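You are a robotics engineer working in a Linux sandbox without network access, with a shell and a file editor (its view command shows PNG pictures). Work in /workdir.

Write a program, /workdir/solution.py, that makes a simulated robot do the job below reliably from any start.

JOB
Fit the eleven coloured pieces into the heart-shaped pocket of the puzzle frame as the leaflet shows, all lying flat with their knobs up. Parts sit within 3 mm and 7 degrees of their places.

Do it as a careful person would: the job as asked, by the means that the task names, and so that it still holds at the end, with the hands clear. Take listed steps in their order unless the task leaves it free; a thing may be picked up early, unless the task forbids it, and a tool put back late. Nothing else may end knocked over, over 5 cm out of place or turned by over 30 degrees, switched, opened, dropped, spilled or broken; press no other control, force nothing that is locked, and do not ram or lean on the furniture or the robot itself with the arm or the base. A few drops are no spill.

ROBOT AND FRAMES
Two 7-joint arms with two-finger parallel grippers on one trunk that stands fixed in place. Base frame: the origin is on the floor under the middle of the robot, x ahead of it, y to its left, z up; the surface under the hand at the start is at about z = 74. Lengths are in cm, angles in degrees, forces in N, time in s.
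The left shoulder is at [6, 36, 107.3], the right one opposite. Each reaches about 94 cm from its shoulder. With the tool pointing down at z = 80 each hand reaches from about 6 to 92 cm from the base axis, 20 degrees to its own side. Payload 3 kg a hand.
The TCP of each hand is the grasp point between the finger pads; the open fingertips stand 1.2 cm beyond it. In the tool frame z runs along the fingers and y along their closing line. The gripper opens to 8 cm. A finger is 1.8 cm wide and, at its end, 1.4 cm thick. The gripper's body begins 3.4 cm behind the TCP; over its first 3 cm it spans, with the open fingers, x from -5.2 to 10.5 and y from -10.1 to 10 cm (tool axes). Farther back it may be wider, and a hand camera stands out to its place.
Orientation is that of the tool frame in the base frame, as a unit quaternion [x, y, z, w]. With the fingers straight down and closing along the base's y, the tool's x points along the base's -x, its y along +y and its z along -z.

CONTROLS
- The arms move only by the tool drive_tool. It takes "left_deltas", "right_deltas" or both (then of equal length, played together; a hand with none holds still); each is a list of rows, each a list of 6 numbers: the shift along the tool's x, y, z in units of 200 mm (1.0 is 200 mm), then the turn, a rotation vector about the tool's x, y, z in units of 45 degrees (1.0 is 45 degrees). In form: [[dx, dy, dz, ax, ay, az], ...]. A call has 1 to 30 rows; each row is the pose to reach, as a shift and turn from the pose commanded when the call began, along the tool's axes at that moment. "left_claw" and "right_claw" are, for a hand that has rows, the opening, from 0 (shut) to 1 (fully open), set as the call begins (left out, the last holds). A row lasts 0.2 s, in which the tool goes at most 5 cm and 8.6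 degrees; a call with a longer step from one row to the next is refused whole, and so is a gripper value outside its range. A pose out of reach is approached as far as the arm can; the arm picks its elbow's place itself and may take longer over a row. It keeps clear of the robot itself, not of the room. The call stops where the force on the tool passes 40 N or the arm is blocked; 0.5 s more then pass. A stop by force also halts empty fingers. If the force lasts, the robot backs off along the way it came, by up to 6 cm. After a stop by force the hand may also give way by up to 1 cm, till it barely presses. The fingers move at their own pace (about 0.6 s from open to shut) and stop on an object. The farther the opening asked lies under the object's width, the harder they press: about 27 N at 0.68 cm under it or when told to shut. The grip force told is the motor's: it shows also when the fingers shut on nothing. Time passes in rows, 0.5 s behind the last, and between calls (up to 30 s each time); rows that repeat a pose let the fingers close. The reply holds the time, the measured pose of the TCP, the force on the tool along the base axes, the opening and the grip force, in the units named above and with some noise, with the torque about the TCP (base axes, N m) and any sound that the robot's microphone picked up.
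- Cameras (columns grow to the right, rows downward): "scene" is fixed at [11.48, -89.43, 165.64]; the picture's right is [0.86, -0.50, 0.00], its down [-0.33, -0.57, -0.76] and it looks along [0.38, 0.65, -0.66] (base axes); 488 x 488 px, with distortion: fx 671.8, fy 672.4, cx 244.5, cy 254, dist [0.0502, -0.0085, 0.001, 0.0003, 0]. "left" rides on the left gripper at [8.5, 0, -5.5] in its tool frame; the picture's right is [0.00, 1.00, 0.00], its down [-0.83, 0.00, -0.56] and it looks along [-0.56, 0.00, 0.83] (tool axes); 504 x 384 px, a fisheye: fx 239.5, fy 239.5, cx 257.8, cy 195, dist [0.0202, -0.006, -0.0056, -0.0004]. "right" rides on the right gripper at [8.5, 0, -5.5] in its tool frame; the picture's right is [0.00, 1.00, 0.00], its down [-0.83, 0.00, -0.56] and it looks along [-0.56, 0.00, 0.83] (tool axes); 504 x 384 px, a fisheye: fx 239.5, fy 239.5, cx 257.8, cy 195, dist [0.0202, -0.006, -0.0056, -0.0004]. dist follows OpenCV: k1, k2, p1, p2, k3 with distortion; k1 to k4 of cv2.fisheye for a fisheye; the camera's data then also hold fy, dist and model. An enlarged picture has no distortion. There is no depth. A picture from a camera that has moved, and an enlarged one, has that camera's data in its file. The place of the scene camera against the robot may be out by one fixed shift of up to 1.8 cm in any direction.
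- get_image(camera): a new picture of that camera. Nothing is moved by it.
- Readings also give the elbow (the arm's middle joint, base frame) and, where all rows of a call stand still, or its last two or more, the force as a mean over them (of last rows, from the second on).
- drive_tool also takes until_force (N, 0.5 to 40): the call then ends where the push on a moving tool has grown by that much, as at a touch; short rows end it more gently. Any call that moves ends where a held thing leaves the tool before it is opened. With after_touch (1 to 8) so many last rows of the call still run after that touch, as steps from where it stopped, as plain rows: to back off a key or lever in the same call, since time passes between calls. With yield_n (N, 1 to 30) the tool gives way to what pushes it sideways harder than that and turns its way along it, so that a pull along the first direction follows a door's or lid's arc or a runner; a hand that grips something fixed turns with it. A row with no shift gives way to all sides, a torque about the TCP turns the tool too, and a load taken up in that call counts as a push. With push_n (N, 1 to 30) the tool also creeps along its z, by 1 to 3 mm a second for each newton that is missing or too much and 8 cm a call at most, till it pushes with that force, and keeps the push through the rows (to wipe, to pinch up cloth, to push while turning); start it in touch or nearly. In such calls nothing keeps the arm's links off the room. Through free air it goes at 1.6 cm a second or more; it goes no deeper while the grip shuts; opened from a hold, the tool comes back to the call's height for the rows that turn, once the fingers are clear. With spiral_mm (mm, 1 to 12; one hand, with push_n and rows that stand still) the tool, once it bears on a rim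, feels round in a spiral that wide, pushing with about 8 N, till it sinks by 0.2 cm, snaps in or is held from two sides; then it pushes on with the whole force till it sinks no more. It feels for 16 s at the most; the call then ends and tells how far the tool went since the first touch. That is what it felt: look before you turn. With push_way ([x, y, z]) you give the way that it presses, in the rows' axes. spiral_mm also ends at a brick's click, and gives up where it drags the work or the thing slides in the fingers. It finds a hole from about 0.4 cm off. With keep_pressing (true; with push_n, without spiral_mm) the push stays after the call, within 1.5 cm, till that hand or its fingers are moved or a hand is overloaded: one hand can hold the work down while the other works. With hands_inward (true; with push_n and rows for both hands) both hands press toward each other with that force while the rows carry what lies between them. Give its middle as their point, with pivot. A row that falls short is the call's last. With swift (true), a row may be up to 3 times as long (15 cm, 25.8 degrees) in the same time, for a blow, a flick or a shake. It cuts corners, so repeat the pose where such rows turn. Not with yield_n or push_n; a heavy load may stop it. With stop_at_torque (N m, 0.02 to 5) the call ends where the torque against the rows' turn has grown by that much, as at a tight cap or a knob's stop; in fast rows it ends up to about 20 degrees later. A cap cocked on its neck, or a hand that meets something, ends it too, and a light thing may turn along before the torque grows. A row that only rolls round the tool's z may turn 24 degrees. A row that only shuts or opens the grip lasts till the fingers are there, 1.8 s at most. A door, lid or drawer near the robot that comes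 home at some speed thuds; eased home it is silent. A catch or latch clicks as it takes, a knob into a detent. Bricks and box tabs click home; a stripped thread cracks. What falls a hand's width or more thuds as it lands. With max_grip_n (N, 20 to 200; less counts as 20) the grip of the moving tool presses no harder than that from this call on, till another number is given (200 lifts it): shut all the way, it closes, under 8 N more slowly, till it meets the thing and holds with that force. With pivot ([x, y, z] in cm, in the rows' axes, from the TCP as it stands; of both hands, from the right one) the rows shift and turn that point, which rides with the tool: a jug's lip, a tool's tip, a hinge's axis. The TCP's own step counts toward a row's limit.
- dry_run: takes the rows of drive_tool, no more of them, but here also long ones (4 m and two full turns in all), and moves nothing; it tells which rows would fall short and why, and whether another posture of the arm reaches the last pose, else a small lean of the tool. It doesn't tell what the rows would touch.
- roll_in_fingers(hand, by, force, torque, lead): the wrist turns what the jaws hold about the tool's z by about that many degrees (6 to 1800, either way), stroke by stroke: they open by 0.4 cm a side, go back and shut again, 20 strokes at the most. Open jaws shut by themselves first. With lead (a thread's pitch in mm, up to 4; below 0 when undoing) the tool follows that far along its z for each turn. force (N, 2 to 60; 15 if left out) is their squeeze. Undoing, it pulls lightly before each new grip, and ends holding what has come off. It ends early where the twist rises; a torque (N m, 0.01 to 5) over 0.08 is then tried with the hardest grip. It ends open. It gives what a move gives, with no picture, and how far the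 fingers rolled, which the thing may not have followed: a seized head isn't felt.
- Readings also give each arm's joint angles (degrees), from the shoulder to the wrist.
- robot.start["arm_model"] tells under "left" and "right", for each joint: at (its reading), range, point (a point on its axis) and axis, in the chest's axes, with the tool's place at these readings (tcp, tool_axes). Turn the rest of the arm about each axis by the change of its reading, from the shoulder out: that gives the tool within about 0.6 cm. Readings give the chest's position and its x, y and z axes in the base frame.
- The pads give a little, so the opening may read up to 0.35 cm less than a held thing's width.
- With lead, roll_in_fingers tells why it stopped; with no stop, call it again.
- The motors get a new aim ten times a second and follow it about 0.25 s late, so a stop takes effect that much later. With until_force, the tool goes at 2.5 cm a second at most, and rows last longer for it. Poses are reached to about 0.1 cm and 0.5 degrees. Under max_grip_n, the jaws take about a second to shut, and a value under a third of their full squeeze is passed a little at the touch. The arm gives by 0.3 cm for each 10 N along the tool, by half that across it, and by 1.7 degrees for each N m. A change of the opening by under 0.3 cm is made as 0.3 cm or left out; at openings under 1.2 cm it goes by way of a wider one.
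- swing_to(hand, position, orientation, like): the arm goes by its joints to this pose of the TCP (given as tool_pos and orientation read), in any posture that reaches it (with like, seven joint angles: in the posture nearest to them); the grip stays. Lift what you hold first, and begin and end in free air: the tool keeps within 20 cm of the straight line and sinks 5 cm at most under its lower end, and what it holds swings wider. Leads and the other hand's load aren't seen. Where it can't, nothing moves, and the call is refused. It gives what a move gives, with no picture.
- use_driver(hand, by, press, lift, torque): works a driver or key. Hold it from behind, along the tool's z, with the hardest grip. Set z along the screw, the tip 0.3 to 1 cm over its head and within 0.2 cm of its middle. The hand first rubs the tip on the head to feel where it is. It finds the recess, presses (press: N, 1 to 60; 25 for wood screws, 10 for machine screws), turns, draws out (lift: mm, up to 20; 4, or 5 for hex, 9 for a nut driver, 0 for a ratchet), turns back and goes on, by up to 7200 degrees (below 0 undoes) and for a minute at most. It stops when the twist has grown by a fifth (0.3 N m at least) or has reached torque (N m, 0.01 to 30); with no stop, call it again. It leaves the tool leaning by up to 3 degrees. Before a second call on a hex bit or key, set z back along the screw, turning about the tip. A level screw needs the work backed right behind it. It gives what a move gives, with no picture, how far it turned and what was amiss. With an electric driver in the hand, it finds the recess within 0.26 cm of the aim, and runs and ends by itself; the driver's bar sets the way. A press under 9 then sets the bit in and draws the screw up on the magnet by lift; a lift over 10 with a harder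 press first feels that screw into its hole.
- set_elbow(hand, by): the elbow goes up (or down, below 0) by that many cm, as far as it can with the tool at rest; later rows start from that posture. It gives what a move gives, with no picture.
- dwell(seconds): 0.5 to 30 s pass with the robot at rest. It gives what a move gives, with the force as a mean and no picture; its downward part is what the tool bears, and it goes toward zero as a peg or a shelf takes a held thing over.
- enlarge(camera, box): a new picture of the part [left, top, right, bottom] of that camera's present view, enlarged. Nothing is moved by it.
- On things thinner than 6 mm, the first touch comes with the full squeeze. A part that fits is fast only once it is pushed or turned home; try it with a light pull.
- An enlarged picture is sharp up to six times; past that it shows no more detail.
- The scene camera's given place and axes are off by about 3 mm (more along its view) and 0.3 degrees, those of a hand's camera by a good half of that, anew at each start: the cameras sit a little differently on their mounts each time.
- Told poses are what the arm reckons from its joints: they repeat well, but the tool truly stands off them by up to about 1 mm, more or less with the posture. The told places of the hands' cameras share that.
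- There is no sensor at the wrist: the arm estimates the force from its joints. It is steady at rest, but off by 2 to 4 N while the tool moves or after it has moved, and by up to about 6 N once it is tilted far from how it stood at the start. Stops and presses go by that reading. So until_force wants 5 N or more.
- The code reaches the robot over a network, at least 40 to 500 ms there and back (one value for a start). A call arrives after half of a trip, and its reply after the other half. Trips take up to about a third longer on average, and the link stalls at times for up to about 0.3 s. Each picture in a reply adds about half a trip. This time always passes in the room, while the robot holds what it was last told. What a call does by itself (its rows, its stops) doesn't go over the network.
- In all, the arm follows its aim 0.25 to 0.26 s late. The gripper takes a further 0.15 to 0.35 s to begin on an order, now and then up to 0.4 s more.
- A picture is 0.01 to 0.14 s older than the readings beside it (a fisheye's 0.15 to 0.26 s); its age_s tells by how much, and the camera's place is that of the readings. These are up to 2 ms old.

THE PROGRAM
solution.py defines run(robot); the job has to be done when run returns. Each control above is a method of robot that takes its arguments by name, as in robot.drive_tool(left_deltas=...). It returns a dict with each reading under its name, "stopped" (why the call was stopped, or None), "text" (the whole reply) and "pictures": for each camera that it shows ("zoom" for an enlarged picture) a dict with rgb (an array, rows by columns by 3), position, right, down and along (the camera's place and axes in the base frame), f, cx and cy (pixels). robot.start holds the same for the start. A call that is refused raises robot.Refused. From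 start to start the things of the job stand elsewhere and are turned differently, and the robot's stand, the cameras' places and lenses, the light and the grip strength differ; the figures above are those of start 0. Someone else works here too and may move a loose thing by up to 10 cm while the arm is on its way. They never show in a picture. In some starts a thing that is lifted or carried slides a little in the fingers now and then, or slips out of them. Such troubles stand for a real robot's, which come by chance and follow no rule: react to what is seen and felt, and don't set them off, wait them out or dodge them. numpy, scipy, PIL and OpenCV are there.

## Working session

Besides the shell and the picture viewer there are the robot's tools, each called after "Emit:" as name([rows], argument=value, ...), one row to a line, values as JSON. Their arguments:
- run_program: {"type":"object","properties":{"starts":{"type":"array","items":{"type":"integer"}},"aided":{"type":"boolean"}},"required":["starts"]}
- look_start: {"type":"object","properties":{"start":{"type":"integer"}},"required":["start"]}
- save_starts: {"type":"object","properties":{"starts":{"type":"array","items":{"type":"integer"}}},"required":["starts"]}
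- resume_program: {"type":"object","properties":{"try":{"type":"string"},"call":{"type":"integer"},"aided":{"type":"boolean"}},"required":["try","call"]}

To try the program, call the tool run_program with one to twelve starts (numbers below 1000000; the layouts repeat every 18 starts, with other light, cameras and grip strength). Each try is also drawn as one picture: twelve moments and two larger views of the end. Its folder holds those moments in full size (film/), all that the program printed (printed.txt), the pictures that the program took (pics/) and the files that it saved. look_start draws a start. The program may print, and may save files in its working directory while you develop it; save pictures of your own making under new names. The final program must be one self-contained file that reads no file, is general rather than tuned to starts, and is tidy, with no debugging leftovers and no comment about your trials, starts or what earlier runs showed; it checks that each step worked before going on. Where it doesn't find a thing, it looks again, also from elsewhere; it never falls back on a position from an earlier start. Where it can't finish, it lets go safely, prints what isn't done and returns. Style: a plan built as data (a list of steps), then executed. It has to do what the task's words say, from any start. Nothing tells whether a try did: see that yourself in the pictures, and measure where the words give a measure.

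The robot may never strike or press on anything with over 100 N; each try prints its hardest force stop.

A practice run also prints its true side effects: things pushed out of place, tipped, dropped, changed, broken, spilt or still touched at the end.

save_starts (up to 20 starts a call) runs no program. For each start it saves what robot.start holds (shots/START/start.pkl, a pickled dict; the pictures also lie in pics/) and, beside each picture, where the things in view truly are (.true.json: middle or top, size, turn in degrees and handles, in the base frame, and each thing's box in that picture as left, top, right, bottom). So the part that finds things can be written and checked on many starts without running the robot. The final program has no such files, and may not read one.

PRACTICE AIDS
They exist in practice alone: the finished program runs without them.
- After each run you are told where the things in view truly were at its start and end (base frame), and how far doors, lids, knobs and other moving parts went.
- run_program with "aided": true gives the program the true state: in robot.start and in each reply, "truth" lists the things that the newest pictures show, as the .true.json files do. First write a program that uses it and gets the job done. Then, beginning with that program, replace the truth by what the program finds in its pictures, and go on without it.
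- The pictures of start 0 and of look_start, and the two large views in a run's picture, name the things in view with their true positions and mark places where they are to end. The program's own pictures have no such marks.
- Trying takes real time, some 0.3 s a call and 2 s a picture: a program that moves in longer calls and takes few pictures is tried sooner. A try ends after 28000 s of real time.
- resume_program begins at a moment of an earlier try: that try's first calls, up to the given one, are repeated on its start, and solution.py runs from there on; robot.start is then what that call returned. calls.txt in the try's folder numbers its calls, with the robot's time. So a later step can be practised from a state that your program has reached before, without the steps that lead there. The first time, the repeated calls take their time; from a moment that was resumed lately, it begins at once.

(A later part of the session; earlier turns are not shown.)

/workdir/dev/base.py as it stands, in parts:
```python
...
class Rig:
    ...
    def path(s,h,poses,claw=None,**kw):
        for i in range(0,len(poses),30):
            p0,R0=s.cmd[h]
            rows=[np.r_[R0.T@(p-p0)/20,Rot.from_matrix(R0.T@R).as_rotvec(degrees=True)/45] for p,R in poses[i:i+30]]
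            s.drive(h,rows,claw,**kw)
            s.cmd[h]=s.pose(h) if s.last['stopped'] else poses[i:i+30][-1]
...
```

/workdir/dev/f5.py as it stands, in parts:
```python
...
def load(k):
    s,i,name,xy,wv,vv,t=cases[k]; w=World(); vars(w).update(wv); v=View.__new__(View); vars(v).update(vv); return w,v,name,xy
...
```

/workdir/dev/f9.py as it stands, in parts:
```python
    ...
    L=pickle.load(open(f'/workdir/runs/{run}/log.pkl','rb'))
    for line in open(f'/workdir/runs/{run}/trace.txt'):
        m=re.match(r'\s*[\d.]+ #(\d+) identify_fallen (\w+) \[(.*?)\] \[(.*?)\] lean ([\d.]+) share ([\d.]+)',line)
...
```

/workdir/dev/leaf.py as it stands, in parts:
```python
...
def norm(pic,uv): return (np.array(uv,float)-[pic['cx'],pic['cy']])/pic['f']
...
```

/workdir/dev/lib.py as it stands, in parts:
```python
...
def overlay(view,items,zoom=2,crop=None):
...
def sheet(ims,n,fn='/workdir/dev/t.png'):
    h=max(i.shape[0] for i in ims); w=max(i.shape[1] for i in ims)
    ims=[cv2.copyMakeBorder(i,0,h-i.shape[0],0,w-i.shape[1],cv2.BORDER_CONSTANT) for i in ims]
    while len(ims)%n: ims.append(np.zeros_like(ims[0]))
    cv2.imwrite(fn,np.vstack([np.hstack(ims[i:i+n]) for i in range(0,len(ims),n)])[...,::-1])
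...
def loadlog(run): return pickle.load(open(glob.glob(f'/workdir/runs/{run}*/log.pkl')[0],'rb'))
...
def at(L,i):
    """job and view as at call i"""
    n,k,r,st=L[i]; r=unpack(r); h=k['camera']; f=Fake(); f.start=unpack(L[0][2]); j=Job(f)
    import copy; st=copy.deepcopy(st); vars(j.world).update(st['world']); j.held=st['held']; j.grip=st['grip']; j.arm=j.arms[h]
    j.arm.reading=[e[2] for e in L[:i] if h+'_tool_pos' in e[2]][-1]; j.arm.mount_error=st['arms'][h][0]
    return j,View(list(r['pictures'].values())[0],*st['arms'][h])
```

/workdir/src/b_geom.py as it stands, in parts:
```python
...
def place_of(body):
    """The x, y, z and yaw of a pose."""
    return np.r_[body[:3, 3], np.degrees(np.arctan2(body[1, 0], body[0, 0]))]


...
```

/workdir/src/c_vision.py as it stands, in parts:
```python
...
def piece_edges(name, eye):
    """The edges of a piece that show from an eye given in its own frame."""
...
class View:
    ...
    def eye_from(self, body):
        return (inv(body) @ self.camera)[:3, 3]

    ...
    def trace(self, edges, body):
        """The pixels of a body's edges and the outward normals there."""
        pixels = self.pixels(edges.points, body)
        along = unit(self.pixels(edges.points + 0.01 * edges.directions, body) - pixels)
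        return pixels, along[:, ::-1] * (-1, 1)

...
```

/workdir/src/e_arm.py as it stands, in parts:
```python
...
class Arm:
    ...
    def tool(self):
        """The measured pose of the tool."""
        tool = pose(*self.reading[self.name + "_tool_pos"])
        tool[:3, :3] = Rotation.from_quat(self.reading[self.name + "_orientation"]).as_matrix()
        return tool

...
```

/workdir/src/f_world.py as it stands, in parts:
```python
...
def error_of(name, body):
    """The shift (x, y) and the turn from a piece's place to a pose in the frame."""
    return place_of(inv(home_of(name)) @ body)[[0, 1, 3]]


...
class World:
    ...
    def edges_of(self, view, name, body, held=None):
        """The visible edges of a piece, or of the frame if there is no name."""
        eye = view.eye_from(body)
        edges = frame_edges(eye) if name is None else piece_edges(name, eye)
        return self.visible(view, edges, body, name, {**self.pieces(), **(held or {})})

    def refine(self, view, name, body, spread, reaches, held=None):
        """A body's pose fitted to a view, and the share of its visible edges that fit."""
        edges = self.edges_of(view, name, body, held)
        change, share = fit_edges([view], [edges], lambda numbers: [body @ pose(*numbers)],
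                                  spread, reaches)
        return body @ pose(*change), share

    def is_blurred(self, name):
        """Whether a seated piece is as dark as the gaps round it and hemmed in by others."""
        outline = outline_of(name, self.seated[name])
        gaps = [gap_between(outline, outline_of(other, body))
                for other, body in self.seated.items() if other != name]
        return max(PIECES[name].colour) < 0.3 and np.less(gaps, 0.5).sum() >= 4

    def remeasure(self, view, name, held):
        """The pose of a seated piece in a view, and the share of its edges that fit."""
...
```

```bash
cd /workdir/dev; cat > j1.py <<'E'
exec(open('lib.py').read())
L=loadlog('018_start24')
ims=[]
for i in (269,281,291):
    j,v=at(L,i); w=j.world
    held={j.held:v.tool@j.grip} if j.held else {}
    w.frame,_=w.refine(v,None,w.frame,(0.2,0.2,0.03,1),(8,5,3,2,2),held)
    if i==291: w.seated['green']=g0
    else: g0=w.seated['green']
    body=w.frame@w.seated['green']
    near=w.refine(v,'green',body,(0.03,0.03,0,0.6),(4,3,2,2),held); far=w.refine(v,'green',body,(0.15,0.15,0,2),(10,6,4,2,2),held)
    e=w.edges_of(v,'green',body,held)
    print(i,near[1],far[1],error_of('green',inv(w.frame)@near[0]),error_of('green',inv(w.frame)@far[0]),e.weights.sum(),piece_edges('green',v.eye_from(body)).weights.sum(), v.rgb.shape)
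    if i>269:
        ims.append(overlay(v,[(e,near[0])],1.5)); ims.append(overlay(v,[(e,far[0])],1.5))
sheet(ims,2)
E
python3 j1.py
```

```text
269 0.9154205246451863 0.9126290915388269 [0.033 0.032 0.113] [0.035 0.036 0.076] 98.75535166453254 98.75535166453254 (504, 504, 3)
281 0.26453047668353363 0.7674107889173454 [0.028 0.034 0.083] [ 0.47   0.007 -0.453] 13.17824273462032 101.00170307198638 (504, 504, 3)
291 0.38539910545615375 0.7281937093996782 [0.035 0.034 0.061] [ 0.528  0.016 -0.105] 12.238939916691107 100.89258178067878 (504, 504, 3)
```

View /workdir/dev/t.png

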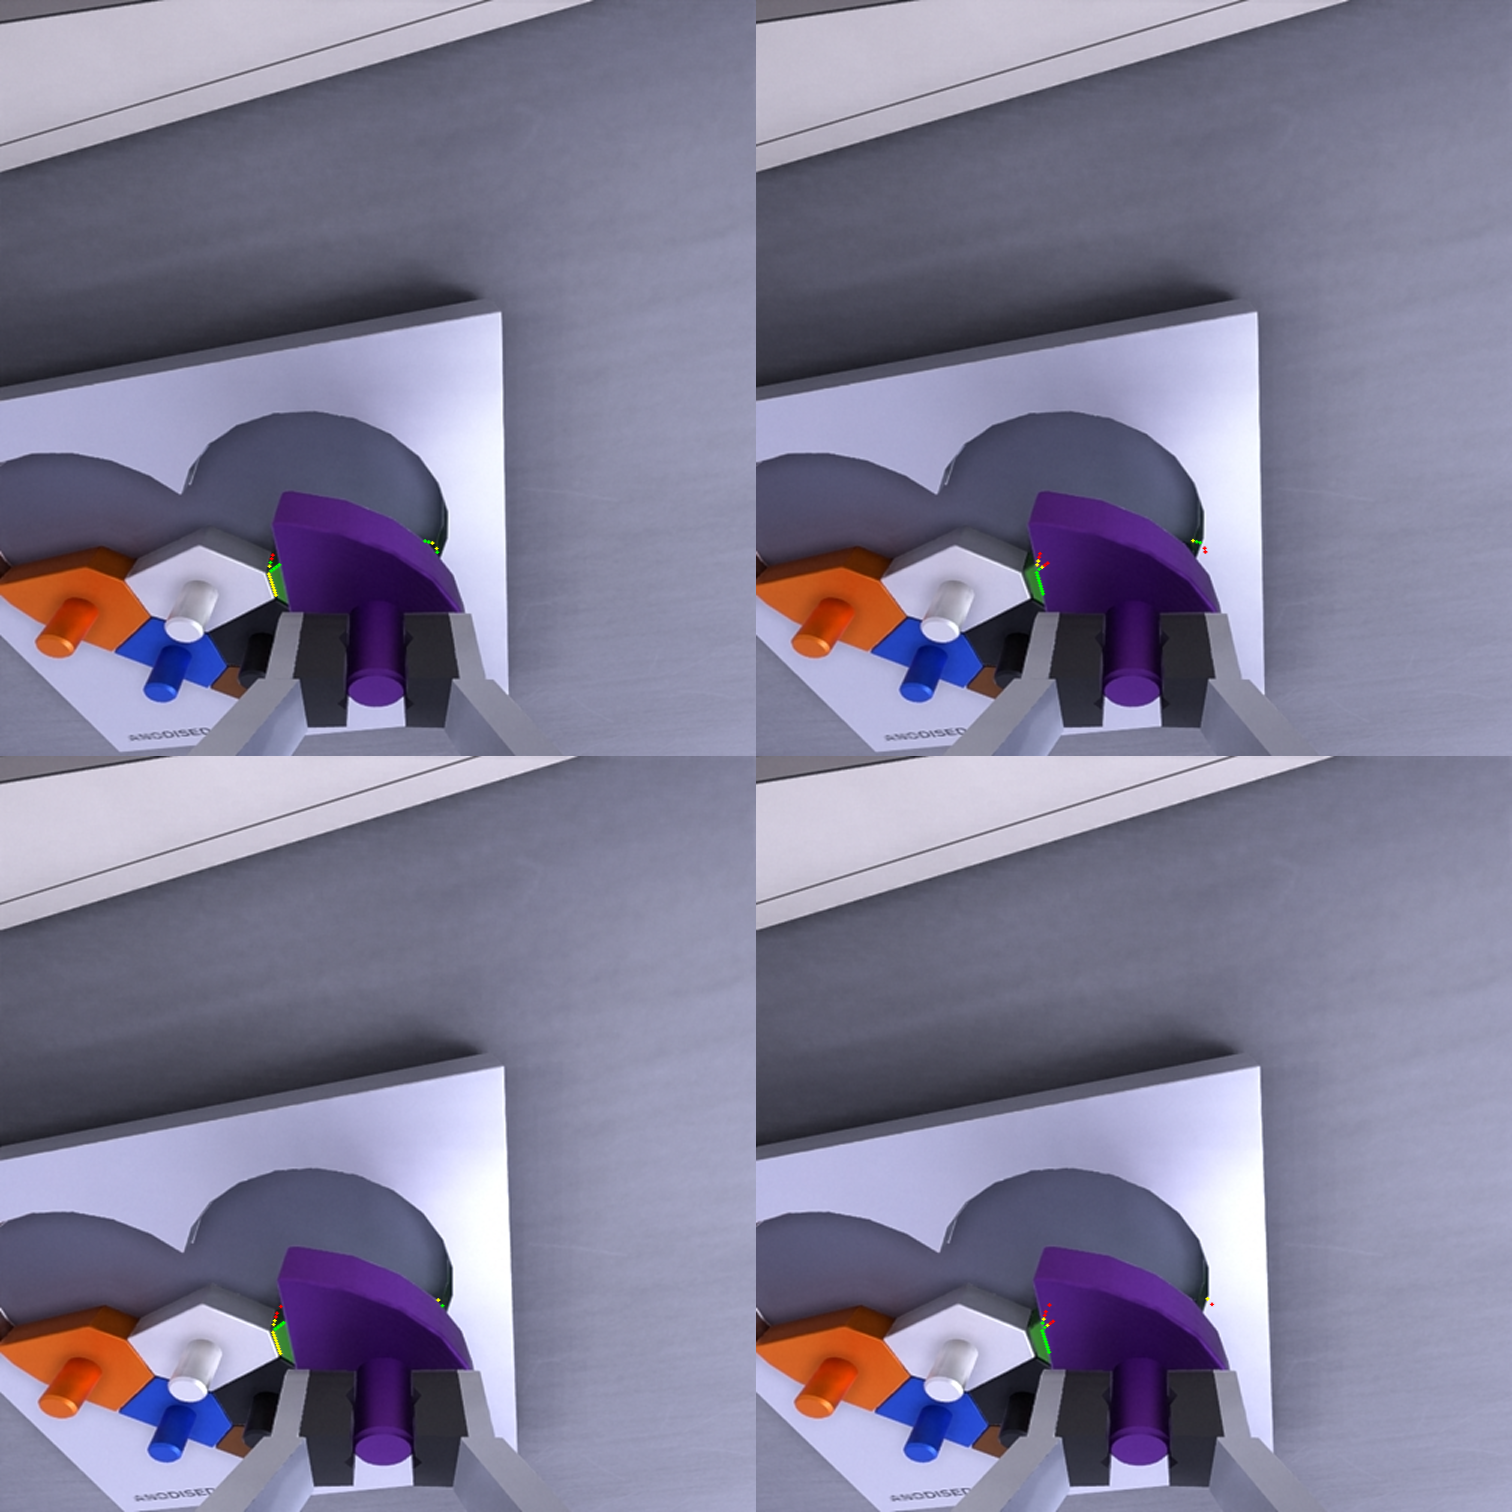

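```bash
cd /workdir/dev; cat h1.py; python3 h1.py 018_start60 left 140 156 | cut -c1-200; cat b3.py
```

```text
exec(open('lib.py').read())
run,h,a,b=sys.argv[1],sys.argv[2],int(sys.argv[3]),int(sys.argv[4])
L=pickle.load(open(f'/workdir/runs/{run}/log.pkl','rb'))
for i in range(a,min(b,len(L))):
    n,k,r,st=L[i]
    if h+'_tool_pos' in r and (h+'_deltas' in k or k.get('hand')==h or i==0): print(i,n,r['clock'],len(k.get(h+'_deltas',[])),r[h+'_tool_pos'],r[h+'_joint angles'],r[h+'_elbow'],(r.get('stopped') or '')[:60],[v[:90] for q,v in r.items() if 'out of reach' in q and isinstance(v,str)])
142 drive_tool 242.8 6 [74.33, -10.79, 79.69] [22.5, 82.6, 37.3, 32.2, -39.3, 63.9, -177.5] [33.8, 19.1, 104.91]  []
144 drive_tool 245.0 4 [74.26, -10.74, 79.49] [24.9, 85.3, 36.5, 25.9, -37.9, 66.6, -179.3] [33.0, 18.0, 103.3]  []
145 drive_tool 246.6 4 [74.22, -10.72, 79.29] [26.0, 85.2, 32.6, 25.4, -33.6, 66.3, -180.5] [32.88, 18.0, 103.0]  []
146 drive_tool 248.1 4 [74.21, -10.75, 79.3] [27.3, 84.5, 27.0, 25.3, -27.7, 65.7, -181.4] [32.89, 17.9, 103.0]  []
147 drive_tool 252.3 4 [74.31, -10.88, 79.36] [30.7, 82.2, 12.4, 27.4, -12.2, 63.5, -183.6] [32.9, 17.89, 103.61]  []
148 drive_tool 253.3 4 [74.3, -10.88, 79.34] [30.8, 82.3, 12.4, 27.2, -12.1, 63.6, -183.6] [32.91, 17.9, 103.49]  ['row 2 (row 2: the arm is stretched; short by 0.3 cm and 0.0 degrees)']
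149 drive_tool 254.8 5 [74.28, -10.81, 82.95] [29.1, 73.7, 13.1, 38.0, -12.7, 61.8, -182.6] [33.5, 18.51, 108.39]  []
152 drive_tool 256.9 6 [73.93, -10.81, 80.11] [29.3, 75.9, 12.9, 38.2, -13.0, 59.5, -181.9] [33.49, 18.39, 107.17]  []
154 drive_tool 258.4 4 [73.94, -10.8, 79.86] [29.4, 76.3, 12.9, 37.8, -13.0, 59.5, -181.9] [33.49, 18.42, 106.99]  []
155 drive_tool 259.8 4 [74.06, -10.86, 79.55] [29.8, 78.1, 12.8, 34.8, -12.9, 60.6, -182.2] [33.4, 18.19, 105.9]  []
exec(open('lib.py').read())
import re,collections
fin=collections.defaultdict(list); fresh=collections.defaultdict(list)
for d in sorted(glob.glob('/workdir/runs/020_*')+glob.glob('/workdir/runs/018_*')):
    L=pickle.load(open(d+'/log.pkl','rb')); t=open(d+'/trace.txt').read()
    idx=[int(m) for m in re.findall(r'#(\d+) inspect_pocket.*bla\(',t)]; cur=None; sh=[]
    for i in idx:
        j,v=at(L,i); w=j.world
        if w.is_blurred('black'): cur=w.seated['black']; break
    for i in idx[-2:]:
        j,v=at(L,i); w=j.world; w.seated['black']=cur; j.inspect_pocket(v); sh.append(w.remeasure(v,'black',{})[1])
    print(d[-7:],(error_of('black',cur)*(10,10,1)).round(1),np.round(sh,2))
    lines=[l for l in t.splitlines() if 'inspect_pocket' in l]
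    for k in re.findall(r'(\w+)\((\S+) (\S+) \S+\|(\d+)\)',lines[-1]+lines[-2]): fin[k[0]].append((np.hypot(float(k[1]),float(k[2])),int(k[3])))
    T=t.splitlines()
    for a,b in zip(T,T[1:]):
        if 'lower_in' in a and 'True' in a and 'inspect_pocket' in b:
            k=re.findall(r'(\w+)\((\S+) (\S+) \S+\|(\d+)\)',b)[-1]; fresh[k[0]].append((np.hypot(float(k[1]),float(k[2])),int(k[3])))
for n in fin: a=np.array(fin[n]); f=np.array(fresh[n]); print(n,'final max err %.1f'%a[:,0].max(),'low shares',np.sort(a[:,1])[:3],'| fresh max err %.1f'%f[:,0].max(),np.sort(f[:,1])[:3])
```

```bash
cd /workdir/dev; cat > j2.py <<'E'
exec(open('lib.py').read())
import re,os
out=[]
runs=sorted(os.path.basename(p) for p in glob.glob('/workdir/runs/0[12][80]_start*') if os.path.exists(p+'/log.pkl') and os.path.basename(p)[:3] in('018','020'))
part=int(sys.argv[1])
for run in runs[part::2]:
    L=loadlog(run+'/../'+run)
    idx=[int(m.group(1)) for m in re.finditer(r'#(\d+) inspect_pocket',open(f'/workdir/runs/{run}/trace.txt').read())]
    for i in idx:
        if L[i][0]!='enlarge': continue
        j,v=at(L,i); w=j.world
        held={j.held:v.tool@j.grip} if j.held else {}
        w.frame,_=w.refine(v,None,w.frame,(0.2,0.2,0.03,1),(8,5,3,2,2),held)
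        for n in w.seated:
            body=w.frame@w.seated[n]
            e=w.edges_of(v,n,body,held).weights.sum(); t=piece_edges(n,v.eye_from(body)).weights.sum()
            if w.is_blurred(n): near=far=w.remeasure(v,n,held)
            else:
                near=w.refine(v,n,body,(0.03,0.03,0,0.6),(4,3,2,2),held); far=w.refine(v,n,body,(0.15,0.15,0,2),(10,6,4,2,2),held)
            d=lambda r: place_of(inv(body)@r[0])[[0,1,3]]
            out.append(dict(run=run,i=i,n=n,held=j.held,e=e,t=t,near=near[1],far=far[1],dn=d(near),df=d(far),last=(n==list(w.seated)[-1]),eyez=v.eye[2]))
pickle.dump(out,open(f'j2_{part}.pkl','wb'))
E
(timeout 560 python3 j2.py 0 & timeout 560 python3 j2.py 1; wait); ls -la j2_*.pkl
```

```text
-rw-r--r-- 1 agent agent 376703 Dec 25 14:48 j2_0.pkl
-rw-r--r-- 1 agent agent 376906 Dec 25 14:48 j2_1.pkl
```

```bash
cd /workdir/dev; cat > j3.py <<'E'
exec(open('lib.py').read())
O=pickle.load(open('j2_0.pkl','rb'))+pickle.load(open('j2_1.pkl','rb'))
print(len(O))
for o in O:
    o['s']=o['e']/o['t']; o['usefar']=o['far']>o['near']+.1; o['d']=o['df'] if o['usefar'] else o['dn']; o['sh']=o['far'] if o['usefar'] else o['near']
for lo,hi in zip([0,.05,.1,.15,.2,.25,.3,.35,.4,.5,.6,.8],[.05,.1,.15,.2,.25,.3,.35,.4,.5,.6,.8,1.01]):
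    for held in (True,False):
        S=[o for o in O if lo<=o['s']<hi and bool(o['held'])==held]
        A=[o for o in S if o['sh']>.6]
        if not S: continue
        d=np.array([norm(o['d'][:2])*10 for o in A] or [0])
        print('%.2f-%.2f'%(lo,hi),'held' if held else 'free',len(S),'accepted',len(A),'far',sum(o['usefar'] for o in A),'shift mm med %.2f p95 %.2f max %.2f'%(np.median(d),np.percentile(d,95),d.max()), 'last' ,sum(o['last'] for o in S))
print()
for o in O:
    if o['sh']>.6 and (o['usefar'] or norm(o['d'][:2])>.12): print(o['run'],o['i'],o['n'],o['held'],'last' if o['last'] else '','s %.2f e %.0f near %.2f far %.2f'%(o['s'],o['e'],o['near'],o['far']),o['dn']*(10,10,1),o['df']*(10,10,1))
E
python3 j3.py
```

```text
3085
0.00-0.05 held 112 accepted 0 far 0 shift mm med 0.00 p95 0.00 max 0.00 last 18
0.00-0.05 free 77 accepted 0 far 0 shift mm med 0.00 p95 0.00 max 0.00 last 0
0.05-0.10 held 44 accepted 11 far 5 shift mm med 0.29 p95 2.38 max 3.57 last 2
0.05-0.10 free 42 accepted 9 far 1 shift mm med 0.13 p95 0.49 max 0.66 last 0
0.10-0.15 held 40 accepted 39 far 10 shift mm med 0.13 p95 1.01 max 4.38 last 6
0.10-0.15 free 31 accepted 31 far 8 shift mm med 0.10 p95 0.85 max 1.20 last 0
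0.15-0.20 held 56 accepted 53 far 11 shift mm med 0.12 p95 1.14 max 2.47 last 7
0.15-0.20 free 41 accepted 41 far 3 shift mm med 0.13 p95 0.64 max 0.80 last 0
0.20-0.25 held 52 accepted 51 far 7 shift mm med 0.17 p95 1.31 max 1.86 last 9
0.20-0.25 free 46 accepted 46 far 6 shift mm med 0.11 p95 0.93 max 1.35 last 0
0.25-0.30 held 46 accepted 46 far 5 shift mm med 0.12 p95 0.80 max 1.11 last 6
0.25-0.30 free 47 accepted 46 far 2 shift mm med 0.11 p95 0.80 max 1.17 last 0
0.30-0.35 held 48 accepted 48 far 7 shift mm med 0.24 p95 1.32 max 2.04 last 7
0.30-0.35 free 41 accepted 40 far 0 shift mm med 0.10 p95 0.35 max 0.47 last 0
0.35-0.40 held 36 accepted 35 far 6 shift mm med 0.18 p95 0.78 max 0.99 last 10
0.35-0.40 free 40 accepted 40 far 1 shift mm med 0.11 p95 0.40 max 0.74 last 0
0.40-0.50 held 79 accepted 78 far 7 shift mm med 0.25 p95 1.23 max 2.30 last 15
0.40-0.50 free 101 accepted 100 far 11 shift mm med 0.14 p95 1.22 max 1.42 last 0
0.50-0.60 held 67 accepted 67 far 5 shift mm med 0.17 p95 0.86 max 1.21 last 16
0.50-0.60 free 103 accepted 102 far 7 shift mm med 0.13 p95 1.34 max 3.68 last 0
0.60-0.80 held 229 accepted 228 far 4 shift mm med 0.20 p95 0.68 max 6.76 last 48
0.60-0.80 free 505 accepted 505 far 12 shift mm med 0.21 p95 0.92 max 2.40 last 101
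0.80-1.01 held 350 accepted 347 far 20 shift mm med 0.28 p95 1.05 max 2.64 last 69
0.80-1.01 free 852 accepted 848 far 21 shift mm med 0.23 p95 0.85 max 2.22 last 193

018_start24 281 green purple last s 0.13 e 13 near 0.26 far 0.77 [-0.047  0.016 -0.03 ] [ 4.373 -0.263 -0.566]
018_start24 291 green purple last s 0.13 e 13 near 0.57 far 0.82 [0.059 0.006 0.041] [ 0.649 -0.532 -0.948]
018_start24 315 brown purple  s 0.10 e 8 near 0.88 far 1.00 [ 0.015  0.033 -0.051] [-0.464  0.656 -0.161]
018_start24 315 green purple last s 0.11 e 11 near 0.14 far 0.86 [-0.004  0.004  0.011] [ 1.577  0.126 -0.266]
018_start24 405 pink None  s 0.10 e 8 near 0.50 far 0.71 [-0.047  0.037  0.023] [-0.631  0.181 -0.147]
018_start24 417 white yellow  s 0.10 e 9 near 0.32 far 0.67 [ 0.018 -0.     0.001] [-3.568  0.102  0.084]
018_start24 417 green yellow  s 0.76 e 77 near 0.14 far 0.96 [-0.048 -0.068 -0.061] [-6.74   0.489  1.677]
018_start24 434 blue None  s 0.20 e 14 near 0.77 far 0.95 [ 0.043  0.073 -0.103] [-0.349  0.666 -0.101]
018_start24 434 white None  s 0.57 e 47 near 0.08 far 0.84 [ 0.029  0.009 -0.006] [ 3.678  0.007 -0.267]
018_start24 483 blue None  s 0.29 e 24 near 0.75 far 0.95 [ 0.434 -0.063  0.049] [ 0.536 -1.037  0.154]
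018_start24 490 brown None  s 0.95 e 76 near 0.76 far 0.87 [ 0.025 -0.19  -0.071] [-0.46   0.374 -0.019]
018_start24 490 blue None  s 0.81 e 74 near 0.67 far 0.87 [ 0.056 -0.034 -0.052] [-0.596  0.703 -0.071]
018_start51 254 green None last s 0.64 e 66 near 0.51 far 0.82 [-0.008 -0.247  0.05 ] [ 1.095 -0.919  0.237]
018_start51 266 brown purple  s 0.23 e 24 near 0.68 far 0.85 [ 0.368 -0.164 -0.204] [ 0.45  -0.557  0.709]
018_start51 320 brown teal  s 0.19 e 17 near 0.45 far 0.74 [ 0.157  0.07  -0.225] [ 0.605 -0.537 -0.542]
018_start51 347 brown yellow  s 0.35 e 32 near 0.75 far 0.85 [-0.051  0.47  -0.069] [-0.054  0.766 -0.228]
018_start51 347 orange yellow  s 0.20 e 18 near 0.78 far 0.95 [0.173 0.129 0.134] [ 1.05  -0.619  0.446]
018_start51 347 green yellow  s 0.82 e 87 near 0.62 far 0.75 [-0.026 -0.166 -0.03 ] [-0.807 -0.884 -1.346]
018_start51 364 green None  s 0.46 e 48 near 0.73 far 0.83 [ 0.078  0.444 -0.322] [ 0.699  1.222 -0.056]
018_start51 392 orange None  s 0.38 e 36 near 0.82 far 0.98 [-0.288 -0.156  0.046] [-0.722  0.184 -1.493]
018_start53 175 black None  s 0.75 e 68 near 0.71 far 0.82 [-0.281 -0.066  0.274] [-1.172 -0.5    0.513]
018_start53 201 blue None  s 1.00 e 78 near 0.81 far 0.93 [-0.471  0.442 -0.183] [-0.577  0.568 -0.023]
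018_start53 201 black None  s 0.84 e 79 near 0.63 far 0.84 [ 0.358 -0.126 -0.258] [0.027 0.807 1.014]
018_start53 215 blue white  s 0.91 e 77 near 0.75 far 0.86 [ 0.373 -0.294  0.106] [ 0.432 -0.328  0.142]
018_start53 243 blue green  s 0.71 e 63 near 0.54 far 0.78 [-0.364 -0.22  -0.092] [-0.817 -0.694  0.285]
018_start53 299 green teal  s 0.45 e 42 near 0.48 far 0.78 [-0.049  0.081  0.063] [0.803 1.229 0.149]
018_start53 316 green None  s 0.26 e 24 near 0.66 far 0.89 [0.106 0.006 0.003] [-0.642 -0.566  0.132]
018_start53 361 teal red  s 0.32 e 31 near 0.73 far 0.89 [-0.083 -0.007 -0.121] [-0.266 -0.79  -0.022]
018_start53 378 red None last s 0.78 e 76 near 0.67 far 0.87 [-0.199 -0.033 -0.396] [-0.865  0.473  0.387]
018_start55 247 orange purple  s 0.14 e 15 near 0.75 far 0.97 [-0.299 -0.244 -0.101] [ 0.152 -0.72   0.112]
018_start55 275 pink teal  s 0.21 e 19 near 0.85 far 0.99 [ 0.14   0.85  -0.096] [-1.423  1.193 -0.189]
018_start55 275 white teal  s 1.00 e 89 near 0.88 far 0.98 [-0.118  0.643 -0.197] [-0.366  0.732  0.118]
018_start55 275 green teal  s 0.26 e 28 near 0.30 far 0.97 [ 0.005  0.239 -0.131] [-0.706  0.859  0.9  ]
018_start55 317 pink None  s 0.69 e 52 near 1.00 far 1.00 [ 1.47  -0.796  0.089] [ 1.497 -0.893  0.199]
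018_start55 383 green None  s 0.87 e 81 near 0.68 far 0.84 [ 0.227 -0.246 -0.117] [ 0.952 -0.603 -0.383]
020_start56 80 brown blue last s 1.00 e 97 near 0.75 far 0.95 [ 0.34   0.143 -0.019] [ 0.677 -0.152 -0.226]
020_start56 180 blue orange  s 0.89 e 74 near 0.98 far 0.97 [-0.71   0.989 -0.156] [-0.776  1.038 -0.199]
020_start56 194 orange None last s 0.86 e 87 near 0.93 far 0.91 [1.213 0.44  0.093] [1.295 0.457 0.153]
020_start56 338 brown None  s 0.17 e 15 near 0.86 far 1.00 [-0.034  0.121 -0.058] [-0.239  0.595  0.456]
020_start58 91 brown None  s 0.80 e 77 near 0.65 far 0.78 [-0.15   0.018 -0.063] [ 0.68  -0.19   0.221]
020_start58 201 white None last s 0.74 e 72 near 0.89 far 0.89 [-1.573  0.715 -0.05 ] [-1.605  0.779 -0.049]
020_start58 239 brown purple  s 0.09 e 8 near 0.27 far 1.00 [ 0.082 -0.046 -0.074] [0.589 0.33  0.171]
020_start58 265 pink teal  s 0.15 e 13 near 0.52 far 0.97 [-0.092 -0.076 -0.031] [-0.821  0.12  -0.013]
020_start58 295 blue yellow  s 0.62 e 51 near 0.73 far 0.83 [ 0.208  0.204 -0.006] [-0.22   0.836 -0.003]
020_start58 312 brown None  s 0.12 e 10 near 0.44 far 0.91 [-0.017 -0.005  0.009] [-0.786  0.245  0.081]
020_start58 312 yellow None last s 0.73 e 75 near 0.73 far 0.84 [-0.136 -0.002  0.113] [-0.697 -0.582  2.369]
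020_start58 343 green None  s 0.49 e 39 near 0.37 far 0.75 [ 0.041  0.043 -0.028] [-0.165 -1.211 -0.789]
020_start58 343 red None last s 0.81 e 74 near 0.55 far 0.75 [-0.123  0.277 -0.126] [ 0.837 -0.852  0.439]
020_start58 349 green None  s 0.81 e 85 near 0.39 far 0.65 [ 0.358 -0.105 -0.14 ] [-0.236  1.615  0.7  ]
020_start61 132 black pink last s 0.90 e 85 near 0.61 far 0.72 [-0.111  0.104  0.314] [-0.208 -0.642  0.014]
020_start61 162 black orange  s 0.32 e 28 near 0.41 far 0.74 [0.012 0.006 0.045] [0.918 0.404 0.087]
020_start61 210 blue white  s 0.36 e 28 near 0.77 far 0.87 [-0.081 -0.088  0.004] [-0.688  0.439 -0.279]
020_start61 238 brown green  s 0.80 e 81 near 0.76 far 0.91 [ 0.109 -0.007  0.019] [-0.065  0.171  0.06 ]
020_start61 264 orange purple  s 0.13 e 15 near 0.59 far 0.83 [-0.153 -0.185 -0.065] [ 0.229 -0.598  0.007]
020_start61 323 orange yellow  s 0.20 e 18 near 0.77 far 1.00 [0.207 0.17  0.146] [ 1.24  -0.639  0.349]
020_start61 337 brown None  s 0.19 e 15 near 0.54 far 0.98 [-0.004  0.006  0.046] [-0.586  0.539 -0.098]
020_start61 368 teal None  s 0.43 e 41 near 0.75 far 0.87 [-0.086  0.165  0.162] [-0.443 -0.161  1.105]
020_start61 374 green None  s 1.00 e 92 near 0.70 far 0.90 [ 0.276  0.184 -0.006] [-0.471  0.636 -0.037]
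020_start63 81 brown blue last s 0.81 e 78 near 0.69 far 0.94 [ 0.364 -0.034 -0.043] [ 0.911 -0.197  0.217]
020_start63 153 black None  s 1.00 e 91 near 0.62 far 0.75 [ 0.067 -0.439 -0.002] [0.158 0.621 0.103]
020_start63 237 brown None  s 0.79 e 85 near 0.82 far 0.96 [ 0.419  0.462 -0.005] [-0.029  0.908  0.006]
020_start63 252 brown purple  s 0.13 e 11 near 0.63 far 1.00 [0.063 0.218 0.02 ] [ 0.467 -0.817  0.893]
020_start63 337 green yellow  s 0.44 e 43 near 0.58 far 0.86 [ 0.009 -0.291  0.225] [-0.557 -0.937 -1.549]
020_start63 354 blue None  s 0.23 e 20 near 0.88 far 1.00 [ 0.117 -0.085  0.144] [0.112 0.97  0.426]
020_start63 354 orange None  s 0.48 e 51 near 0.60 far 0.73 [ 0.098  0.021 -0.034] [ 0.605  0.453 -0.145]
020_start63 354 green None  s 0.56 e 57 near 0.61 far 0.72 [-0.082  0.201 -0.108] [1.004 0.893 0.735]
020_start63 369 brown red  s 0.48 e 46 near 0.41 far 0.94 [ 0.215  0.259 -0.289] [-0.608  1.218 -0.29 ]
020_start63 369 pink red  s 1.00 e 89 near 1.00 far 1.00 [-0.899  0.98   0.022] [-0.9    0.99   0.026]
020_start63 369 green red  s 1.00 e 119 near 0.51 far 0.81 [-0.12   0.166  0.335] [-1.069  0.682  0.539]
020_start63 369 purple red  s 0.84 e 95 near 0.85 far 0.85 [-1.299 -0.026 -0.336] [-1.315 -0.013 -0.362]
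020_start63 389 orange None  s 0.86 e 87 near 0.59 far 0.71 [-0.02  -0.041 -0.276] [-0.918 -0.115 -0.518]
020_start63 389 green None  s 0.75 e 81 near 0.56 far 0.71 [-0.138  0.089  0.035] [ 0.78  -0.489  0.696]
020_start65 286 brown purple  s 0.17 e 15 near 0.82 far 1.00 [-0.058 -0.025  0.034] [-0.649  0.481 -0.157]
020_start65 315 brown teal  s 0.29 e 26 near 0.26 far 0.95 [ 0.063 -0.084  0.022] [ 0.946 -0.532 -0.139]
020_start65 344 orange yellow  s 0.54 e 49 near 0.74 far 0.89 [ 0.251 -0.201  0.18 ] [0.772 0.051 0.412]
020_start65 388 brown red  s 0.15 e 14 near 0.83 far 1.00 [-0.124 -0.097  0.154] [-0.941  0.642  0.013]
020_start67 176 blue orange  s 0.31 e 26 near 0.88 far 0.98 [-0.085  0.054 -0.072] [-1.721 -1.093  0.038]
020_start67 190 blue None  s 0.51 e 41 near 0.54 far 0.85 [ 0.069 -0.036  0.106] [1.816 0.816 0.533]
020_start67 202 blue white  s 0.31 e 24 near 0.68 far 0.89 [ 0.048  0.051 -0.113] [-0.924  0.834 -0.868]
020_start67 216 blue None  s 0.49 e 38 near 0.53 far 0.87 [-0.058  0.063  0.061] [ 0.808 -0.941  0.023]
020_start67 246 blue None  s 0.23 e 20 near 0.72 far 0.89 [0.038 0.01  0.011] [0.971 0.942 0.103]
020_start67 246 pink None  s 0.40 e 29 near 0.86 far 0.99 [0.05  0.211 0.254] [ 0.247  0.813 -0.304]
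020_start67 258 blue purple  s 0.41 e 31 near 0.22 far 0.95 [ 0.015 -0.059  0.008] [-1.743 -1.501  0.028]
020_start67 258 orange purple  s 0.21 e 20 near 0.74 far 0.88 [0.053 0.052 0.038] [-0.712 -0.461  0.29 ]
020_start67 258 green purple last s 0.22 e 23 near 0.56 far 0.87 [-0.03  -0.036  0.029] [-1.441 -0.882  0.127]
020_start67 275 green None  s 0.48 e 49 near 0.76 far 0.88 [-0.079 -0.3   -0.403] [ 1.176  0.464 -0.763]
020_start67 303 brown None  s 0.13 e 11 near 0.74 far 0.94 [ 0.031  0.112 -0.077] [-0.77   0.421  0.034]
018_start50 279 pink teal  s 0.17 e 14 near 0.84 far 1.00 [ 0.021  0.15  -0.152] [-0.597  0.276 -0.366]
018_start50 337 brown red  s 0.28 e 19 near 0.79 far 0.97 [-0.069 -0.149 -0.09 ] [-0.784 -0.116 -0.234]
018_start52 262 brown purple  s 0.14 e 12 near 0.81 far 0.97 [ 0.024  0.028 -0.042] [-0.399  0.511 -0.208]
018_start52 290 brown teal  s 0.19 e 18 near 0.58 far 1.00 [-0.22  -0.22   0.266] [ 0.459 -1.057  0.114]
018_start52 290 purple teal last s 0.26 e 26 near 0.65 far 0.76 [ 0.103 -0.043  0.06 ] [ 0.06  -0.563  0.197]
018_start52 319 brown yellow  s 0.36 e 33 near 0.65 far 0.77 [ 0.085  0.049 -0.   ] [-0.093  0.405  0.381]
018_start52 333 orange None  s 0.22 e 19 near 0.79 far 1.00 [0.045 0.02  0.043] [ 0.611 -0.657  0.505]
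018_start52 370 green red  s 1.00 e 119 near 0.62 far 0.92 [-0.03   0.003 -0.28 ] [ 0.565 -0.505 -0.113]
018_start54 262 brown None  s 0.13 e 11 near 0.72 far 1.00 [-0.06   0.002  0.044] [-0.644  0.342 -0.273]
018_start54 300 blue purple  s 0.19 e 14 near 0.71 far 0.95 [-0.057  0.009  0.016] [-0.778  0.717  0.168]
018_start54 300 green purple last s 0.39 e 37 near 0.60 far 0.82 [ 0.016 -0.098 -0.097] [-0.688  0.173  0.213]
018_start54 359 brown yellow  s 0.23 e 19 near 0.71 far 0.88 [0.003 0.307 0.013] [-0.487  0.618  0.467]
018_start54 390 pink red  s 1.00 e 89 near 0.19 far 1.00 [-0.015 -0.06  -0.246] [-0.912  1.005  0.185]
018_start54 390 green red  s 1.00 e 119 near 0.71 far 0.97 [-0.757  0.409 -0.235] [-1.214  0.61  -0.194]
018_start54 390 purple red  s 0.84 e 96 near 0.89 far 0.97 [-1.499  0.13  -0.12 ] [-1.627  0.215 -0.467]
018_start54 410 brown None  s 0.91 e 83 near 0.66 far 0.81 [-0.046 -1.426  0.122] [ 0.994 -1.792  0.153]
018_start54 410 blue None  s 1.00 e 73 near 0.68 far 0.87 [ 0.542 -0.233 -0.138] [ 0.703 -0.604  0.049]
018_start54 410 pink None  s 0.78 e 70 near 1.00 far 1.00 [ 0.901 -1.243  0.012] [ 1.026 -1.276  0.039]
018_start54 410 green None  s 0.87 e 81 near 0.64 far 0.96 [ 0.444 -0.389  0.014] [ 1.5   -0.93  -0.231]
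018_start54 410 purple None  s 0.65 e 67 near 0.87 far 0.85 [ 1.334 -0.032  0.606] [1.371 0.163 1.368]
018_start60 313 blue orange  s 0.16 e 14 near 0.02 far 0.92 [0.003 0.004 0.003] [-2.468  0.049  1.046]
018_start60 313 black orange  s 0.86 e 74 near 0.58 far 0.85 [-0.284 -0.004  0.085] [0.938 1.023 0.079]
018_start60 327 blue None  s 0.52 e 44 near 0.18 far 0.97 [ 0.001  0.014 -0.018] [ 2.045  0.95  -1.143]
018_start60 327 pink None  s 0.44 e 37 near 0.45 far 0.96 [-0.019  0.413 -0.137] [-1.001  0.803  0.098]
018_start60 339 pink white  s 0.60 e 51 near 0.36 far 0.76 [ 0.076 -0.055 -0.112] [ 0.949 -0.756 -0.156]
018_start60 353 blue None  s 0.51 e 40 near 0.57 far 0.81 [ 0.014 -0.171  0.127] [ 0.764 -1.123  0.173]
018_start60 408 green None  s 0.61 e 61 near 0.63 far 0.90 [ 0.045 -0.044  0.245] [-1.625 -1.766 -0.829]
018_start60 433 green None  s 1.00 e 93 near 0.64 far 0.95 [ 0.084 -0.024  0.367] [0.867 0.754 0.805]
018_start60 513 orange None  s 0.45 e 49 near 0.69 far 0.85 [-0.18  -0.183 -0.21 ] [ 0.661 -1.26   0.244]
018_start60 513 green None  s 0.25 e 21 near 0.70 far 1.00 [ 0.24  -0.074  0.018] [0.79  0.158 0.134]
018_start60 525 brown yellow  s 0.56 e 51 near 0.78 far 0.94 [ 0.067  0.039 -0.105] [ 0.485 -0.307 -0.062]
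018_start60 525 green yellow  s 0.83 e 90 near 0.48 far 0.84 [-0.148  0.079 -0.331] [-1.403 -0.85  -2.073]
018_start60 542 brown None  s 0.20 e 18 near 0.68 far 1.00 [-0.041  0.061  0.01 ] [-0.56   0.685  0.272]
018_start60 576 green red  s 0.36 e 31 near 0.81 far 0.99 [ 0.011 -0.029  0.16 ] [ 0.425 -0.058  1.95 ]
020_start57 166 black orange  s 0.12 e 11 near 0.18 far 1.00 [-0.017 -0.053  0.   ] [-0.243 -0.766 -0.594]
020_start57 277 pink teal  s 0.09 e 8 near 0.79 far 0.95 [ 0.032  0.181 -0.145] [-0.459  0.341 -0.16 ]
020_start57 308 orange yellow  s 0.13 e 12 near 0.73 far 1.00 [0.026 0.002 0.022] [ 0.608 -0.675  0.351]
020_start57 308 green yellow  s 0.83 e 90 near 0.64 far 0.75 [-0.035  0.118 -0.266] [-0.973 -0.495 -0.474]
020_start57 324 green None  s 0.84 e 94 near 0.59 far 0.84 [-0.107  0.14  -0.017] [ 0.565  0.938 -0.91 ]
020_start59 192 pink None  s 0.22 e 22 near 0.70 far 0.83 [-0.064  0.173 -0.12 ] [-0.862  0.364 -0.098]
020_start59 248 orange None  s 0.12 e 12 near 0.49 far 0.75 [-0.047 -0.038 -0.022] [ 0.397 -0.502  0.349]
020_start59 277 green None  s 0.64 e 62 near 0.62 far 0.73 [-0.292  0.212 -0.146] [-0.468 -0.631 -2.2  ]
020_start59 292 green teal  s 0.46 e 44 near 0.71 far 0.89 [-0.028  0.101 -0.058] [-1.091 -0.461  0.988]
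020_start59 320 green yellow  s 1.00 e 105 near 0.61 far 0.73 [0.108 0.424 0.154] [0.915 1.245 0.424]
020_start62 137 black pink last s 0.89 e 82 near 0.58 far 0.71 [-0.262  0.192  0.013] [-0.368 -0.526 -0.088]
020_start62 165 black orange  s 1.00 e 106 near 0.58 far 0.70 [ 0.271  0.319 -0.12 ] [0.247 1.038 0.204]
020_start62 194 blue white  s 0.40 e 34 near 0.75 far 0.89 [ 0.023  0.017 -0.089] [-0.733  1.013 -0.026]
020_start62 208 blue None  s 0.50 e 42 near 0.61 far 0.87 [-0.05   0.028  0.082] [ 0.768 -0.875  0.193]
020_start62 240 blue None  s 0.49 e 45 near 0.64 far 0.93 [-0.463 -0.456  0.146] [-0.714 -0.43  -0.623]
020_start62 253 blue purple  s 0.47 e 38 near 0.79 far 1.00 [0.169 0.008 0.081] [1.208 0.234 0.554]
020_start62 267 purple None last s 0.88 e 79 near 0.86 far 0.87 [-1.088  0.581  0.191] [-1.236  0.687  0.543]
020_start62 309 brown yellow  s 0.33 e 26 near 0.60 far 0.84 [ 0.077  0.131 -0.171] [-0.258  1.151 -0.875]
020_start62 323 brown None  s 0.13 e 10 near 0.57 far 0.83 [ 0.033 -0.077  0.077] [ 0.602 -0.34   0.405]
020_start62 323 yellow None last s 0.73 e 76 near 0.77 far 0.93 [0.079 0.013 0.128] [-0.028 -0.158  0.925]
020_start62 337 brown red  s 0.54 e 52 near 0.61 far 0.76 [-0.082 -0.232  0.195] [ 0.528 -0.793  0.46 ]
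020_start62 337 pink red  s 1.00 e 89 near 0.88 far 0.99 [0.515 0.267 0.19 ] [ 0.6   -0.725  0.041]
020_start62 337 purple red  s 0.84 e 93 near 0.65 far 0.86 [ 0.815 -0.104  0.191] [ 1.493 -0.634 -0.119]
020_start62 337 teal red  s 0.27 e 26 near 0.61 far 0.81 [ 0.005 -0.037 -0.065] [-0.075 -0.801 -0.258]
020_start62 361 brown None  s 0.15 e 14 near 0.43 far 0.93 [ 0.003  0.022 -0.074] [-0.632  0.228 -0.124]
020_start64 151 black None  s 0.71 e 63 near 0.70 far 0.83 [-0.063  0.06   0.077] [-0.899 -0.44   0.706]
020_start64 165 blue orange  s 0.35 e 28 near 0.59 far 0.94 [ 0.08  -0.042  0.089] [-1.063 -1.189  0.802]
020_start64 179 blue None  s 0.59 e 46 near 0.44 far 0.69 [-0.009 -0.03   0.073] [ 1.324  1.209 -0.305]
020_start64 274 green purple last s 0.37 e 34 near 0.61 far 0.91 [-0.041 -0.127 -0.189] [ 0.865 -0.488 -1.025]
020_start64 288 pink None  s 0.13 e 11 near 0.69 far 1.00 [ 0.13  -0.107 -0.251] [ 0.973  0.704 -0.285]
020_start64 288 green None  s 0.70 e 65 near 0.65 far 0.83 [-0.125  0.028 -0.17 ] [-1.182 -0.041  0.502]
020_start64 300 pink teal  s 0.19 e 16 near 0.45 far 0.88 [-0.099 -0.021  0.044] [ 1.608 -1.672 -0.194]
020_start64 327 pink yellow  s 1.00 e 58 near 0.30 far 0.99 [0.103 0.162 0.08 ] [-2.574  0.58   0.448]
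020_start64 344 purple None  s 1.00 e 94 near 0.65 far 0.81 [-0.087  0.07   0.051] [-0.322  0.436  0.923]
020_start64 358 brown red  s 0.57 e 55 near 0.79 far 0.92 [-0.301  0.144 -0.047] [-0.395  0.099 -0.298]
020_start64 378 brown None  s 1.00 e 92 near 0.91 far 0.92 [ 0.775 -1.017  0.088] [ 0.829 -1.036  0.127]
020_start64 378 green None  s 0.75 e 82 near 0.71 far 0.88 [-0.089  0.24  -0.249] [ 0.79  -0.217 -0.321]
020_start66 193 black None  s 1.00 e 95 near 0.70 far 0.84 [ 0.058 -0.091  0.027] [ 0.293 -0.125  0.317]
020_start66 291 brown teal  s 0.19 e 17 near 0.86 far 0.98 [-0.048  0.165 -0.16 ] [ 0.521 -0.491 -0.222]
020_start66 319 orange yellow  s 0.18 e 16 near 0.82 far 0.96 [0.089 0.069 0.072] [ 0.755 -0.558  0.354]
020_start66 364 brown None  s 0.88 e 68 near 0.77 far 0.93 [-0.289 -0.13   0.022] [-0.707 -0.473  0.263]
020_start68 151 black None last s 1.00 e 79 near 0.78 far 0.93 [ 0.002  0.12  -0.112] [-0.177  0.286 -0.691]
020_start68 177 pink None last s 1.00 e 69 near 0.38 far 0.87 [ 0.27  -0.045  0.122] [1.667 1.465 0.086]
020_start68 308 brown teal  s 0.09 e 10 near 0.60 far 0.84 [-0.031  0.036  0.002] [-0.828  0.841 -0.126]
020_start68 336 brown yellow  s 0.33 e 30 near 0.68 far 0.99 [ 0.078 -0.02  -0.069] [ 0.95  -0.977 -0.292]
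020_start68 336 orange yellow  s 0.15 e 13 near 0.77 far 0.98 [0.08  0.049 0.079] [ 0.736 -0.533  0.255]
020_start68 336 green yellow  s 0.83 e 92 near 0.53 far 0.69 [-0.109  0.125 -0.055] [-1.313 -0.607 -0.711]
020_start68 353 brown None  s 0.14 e 13 near 0.48 far 1.00 [-0.057  0.031  0.041] [-0.494  0.659  0.479]
020_start68 353 green None  s 0.53 e 55 near 0.61 far 0.79 [-0.223  0.407 -0.024] [0.596 1.127 0.711]
```

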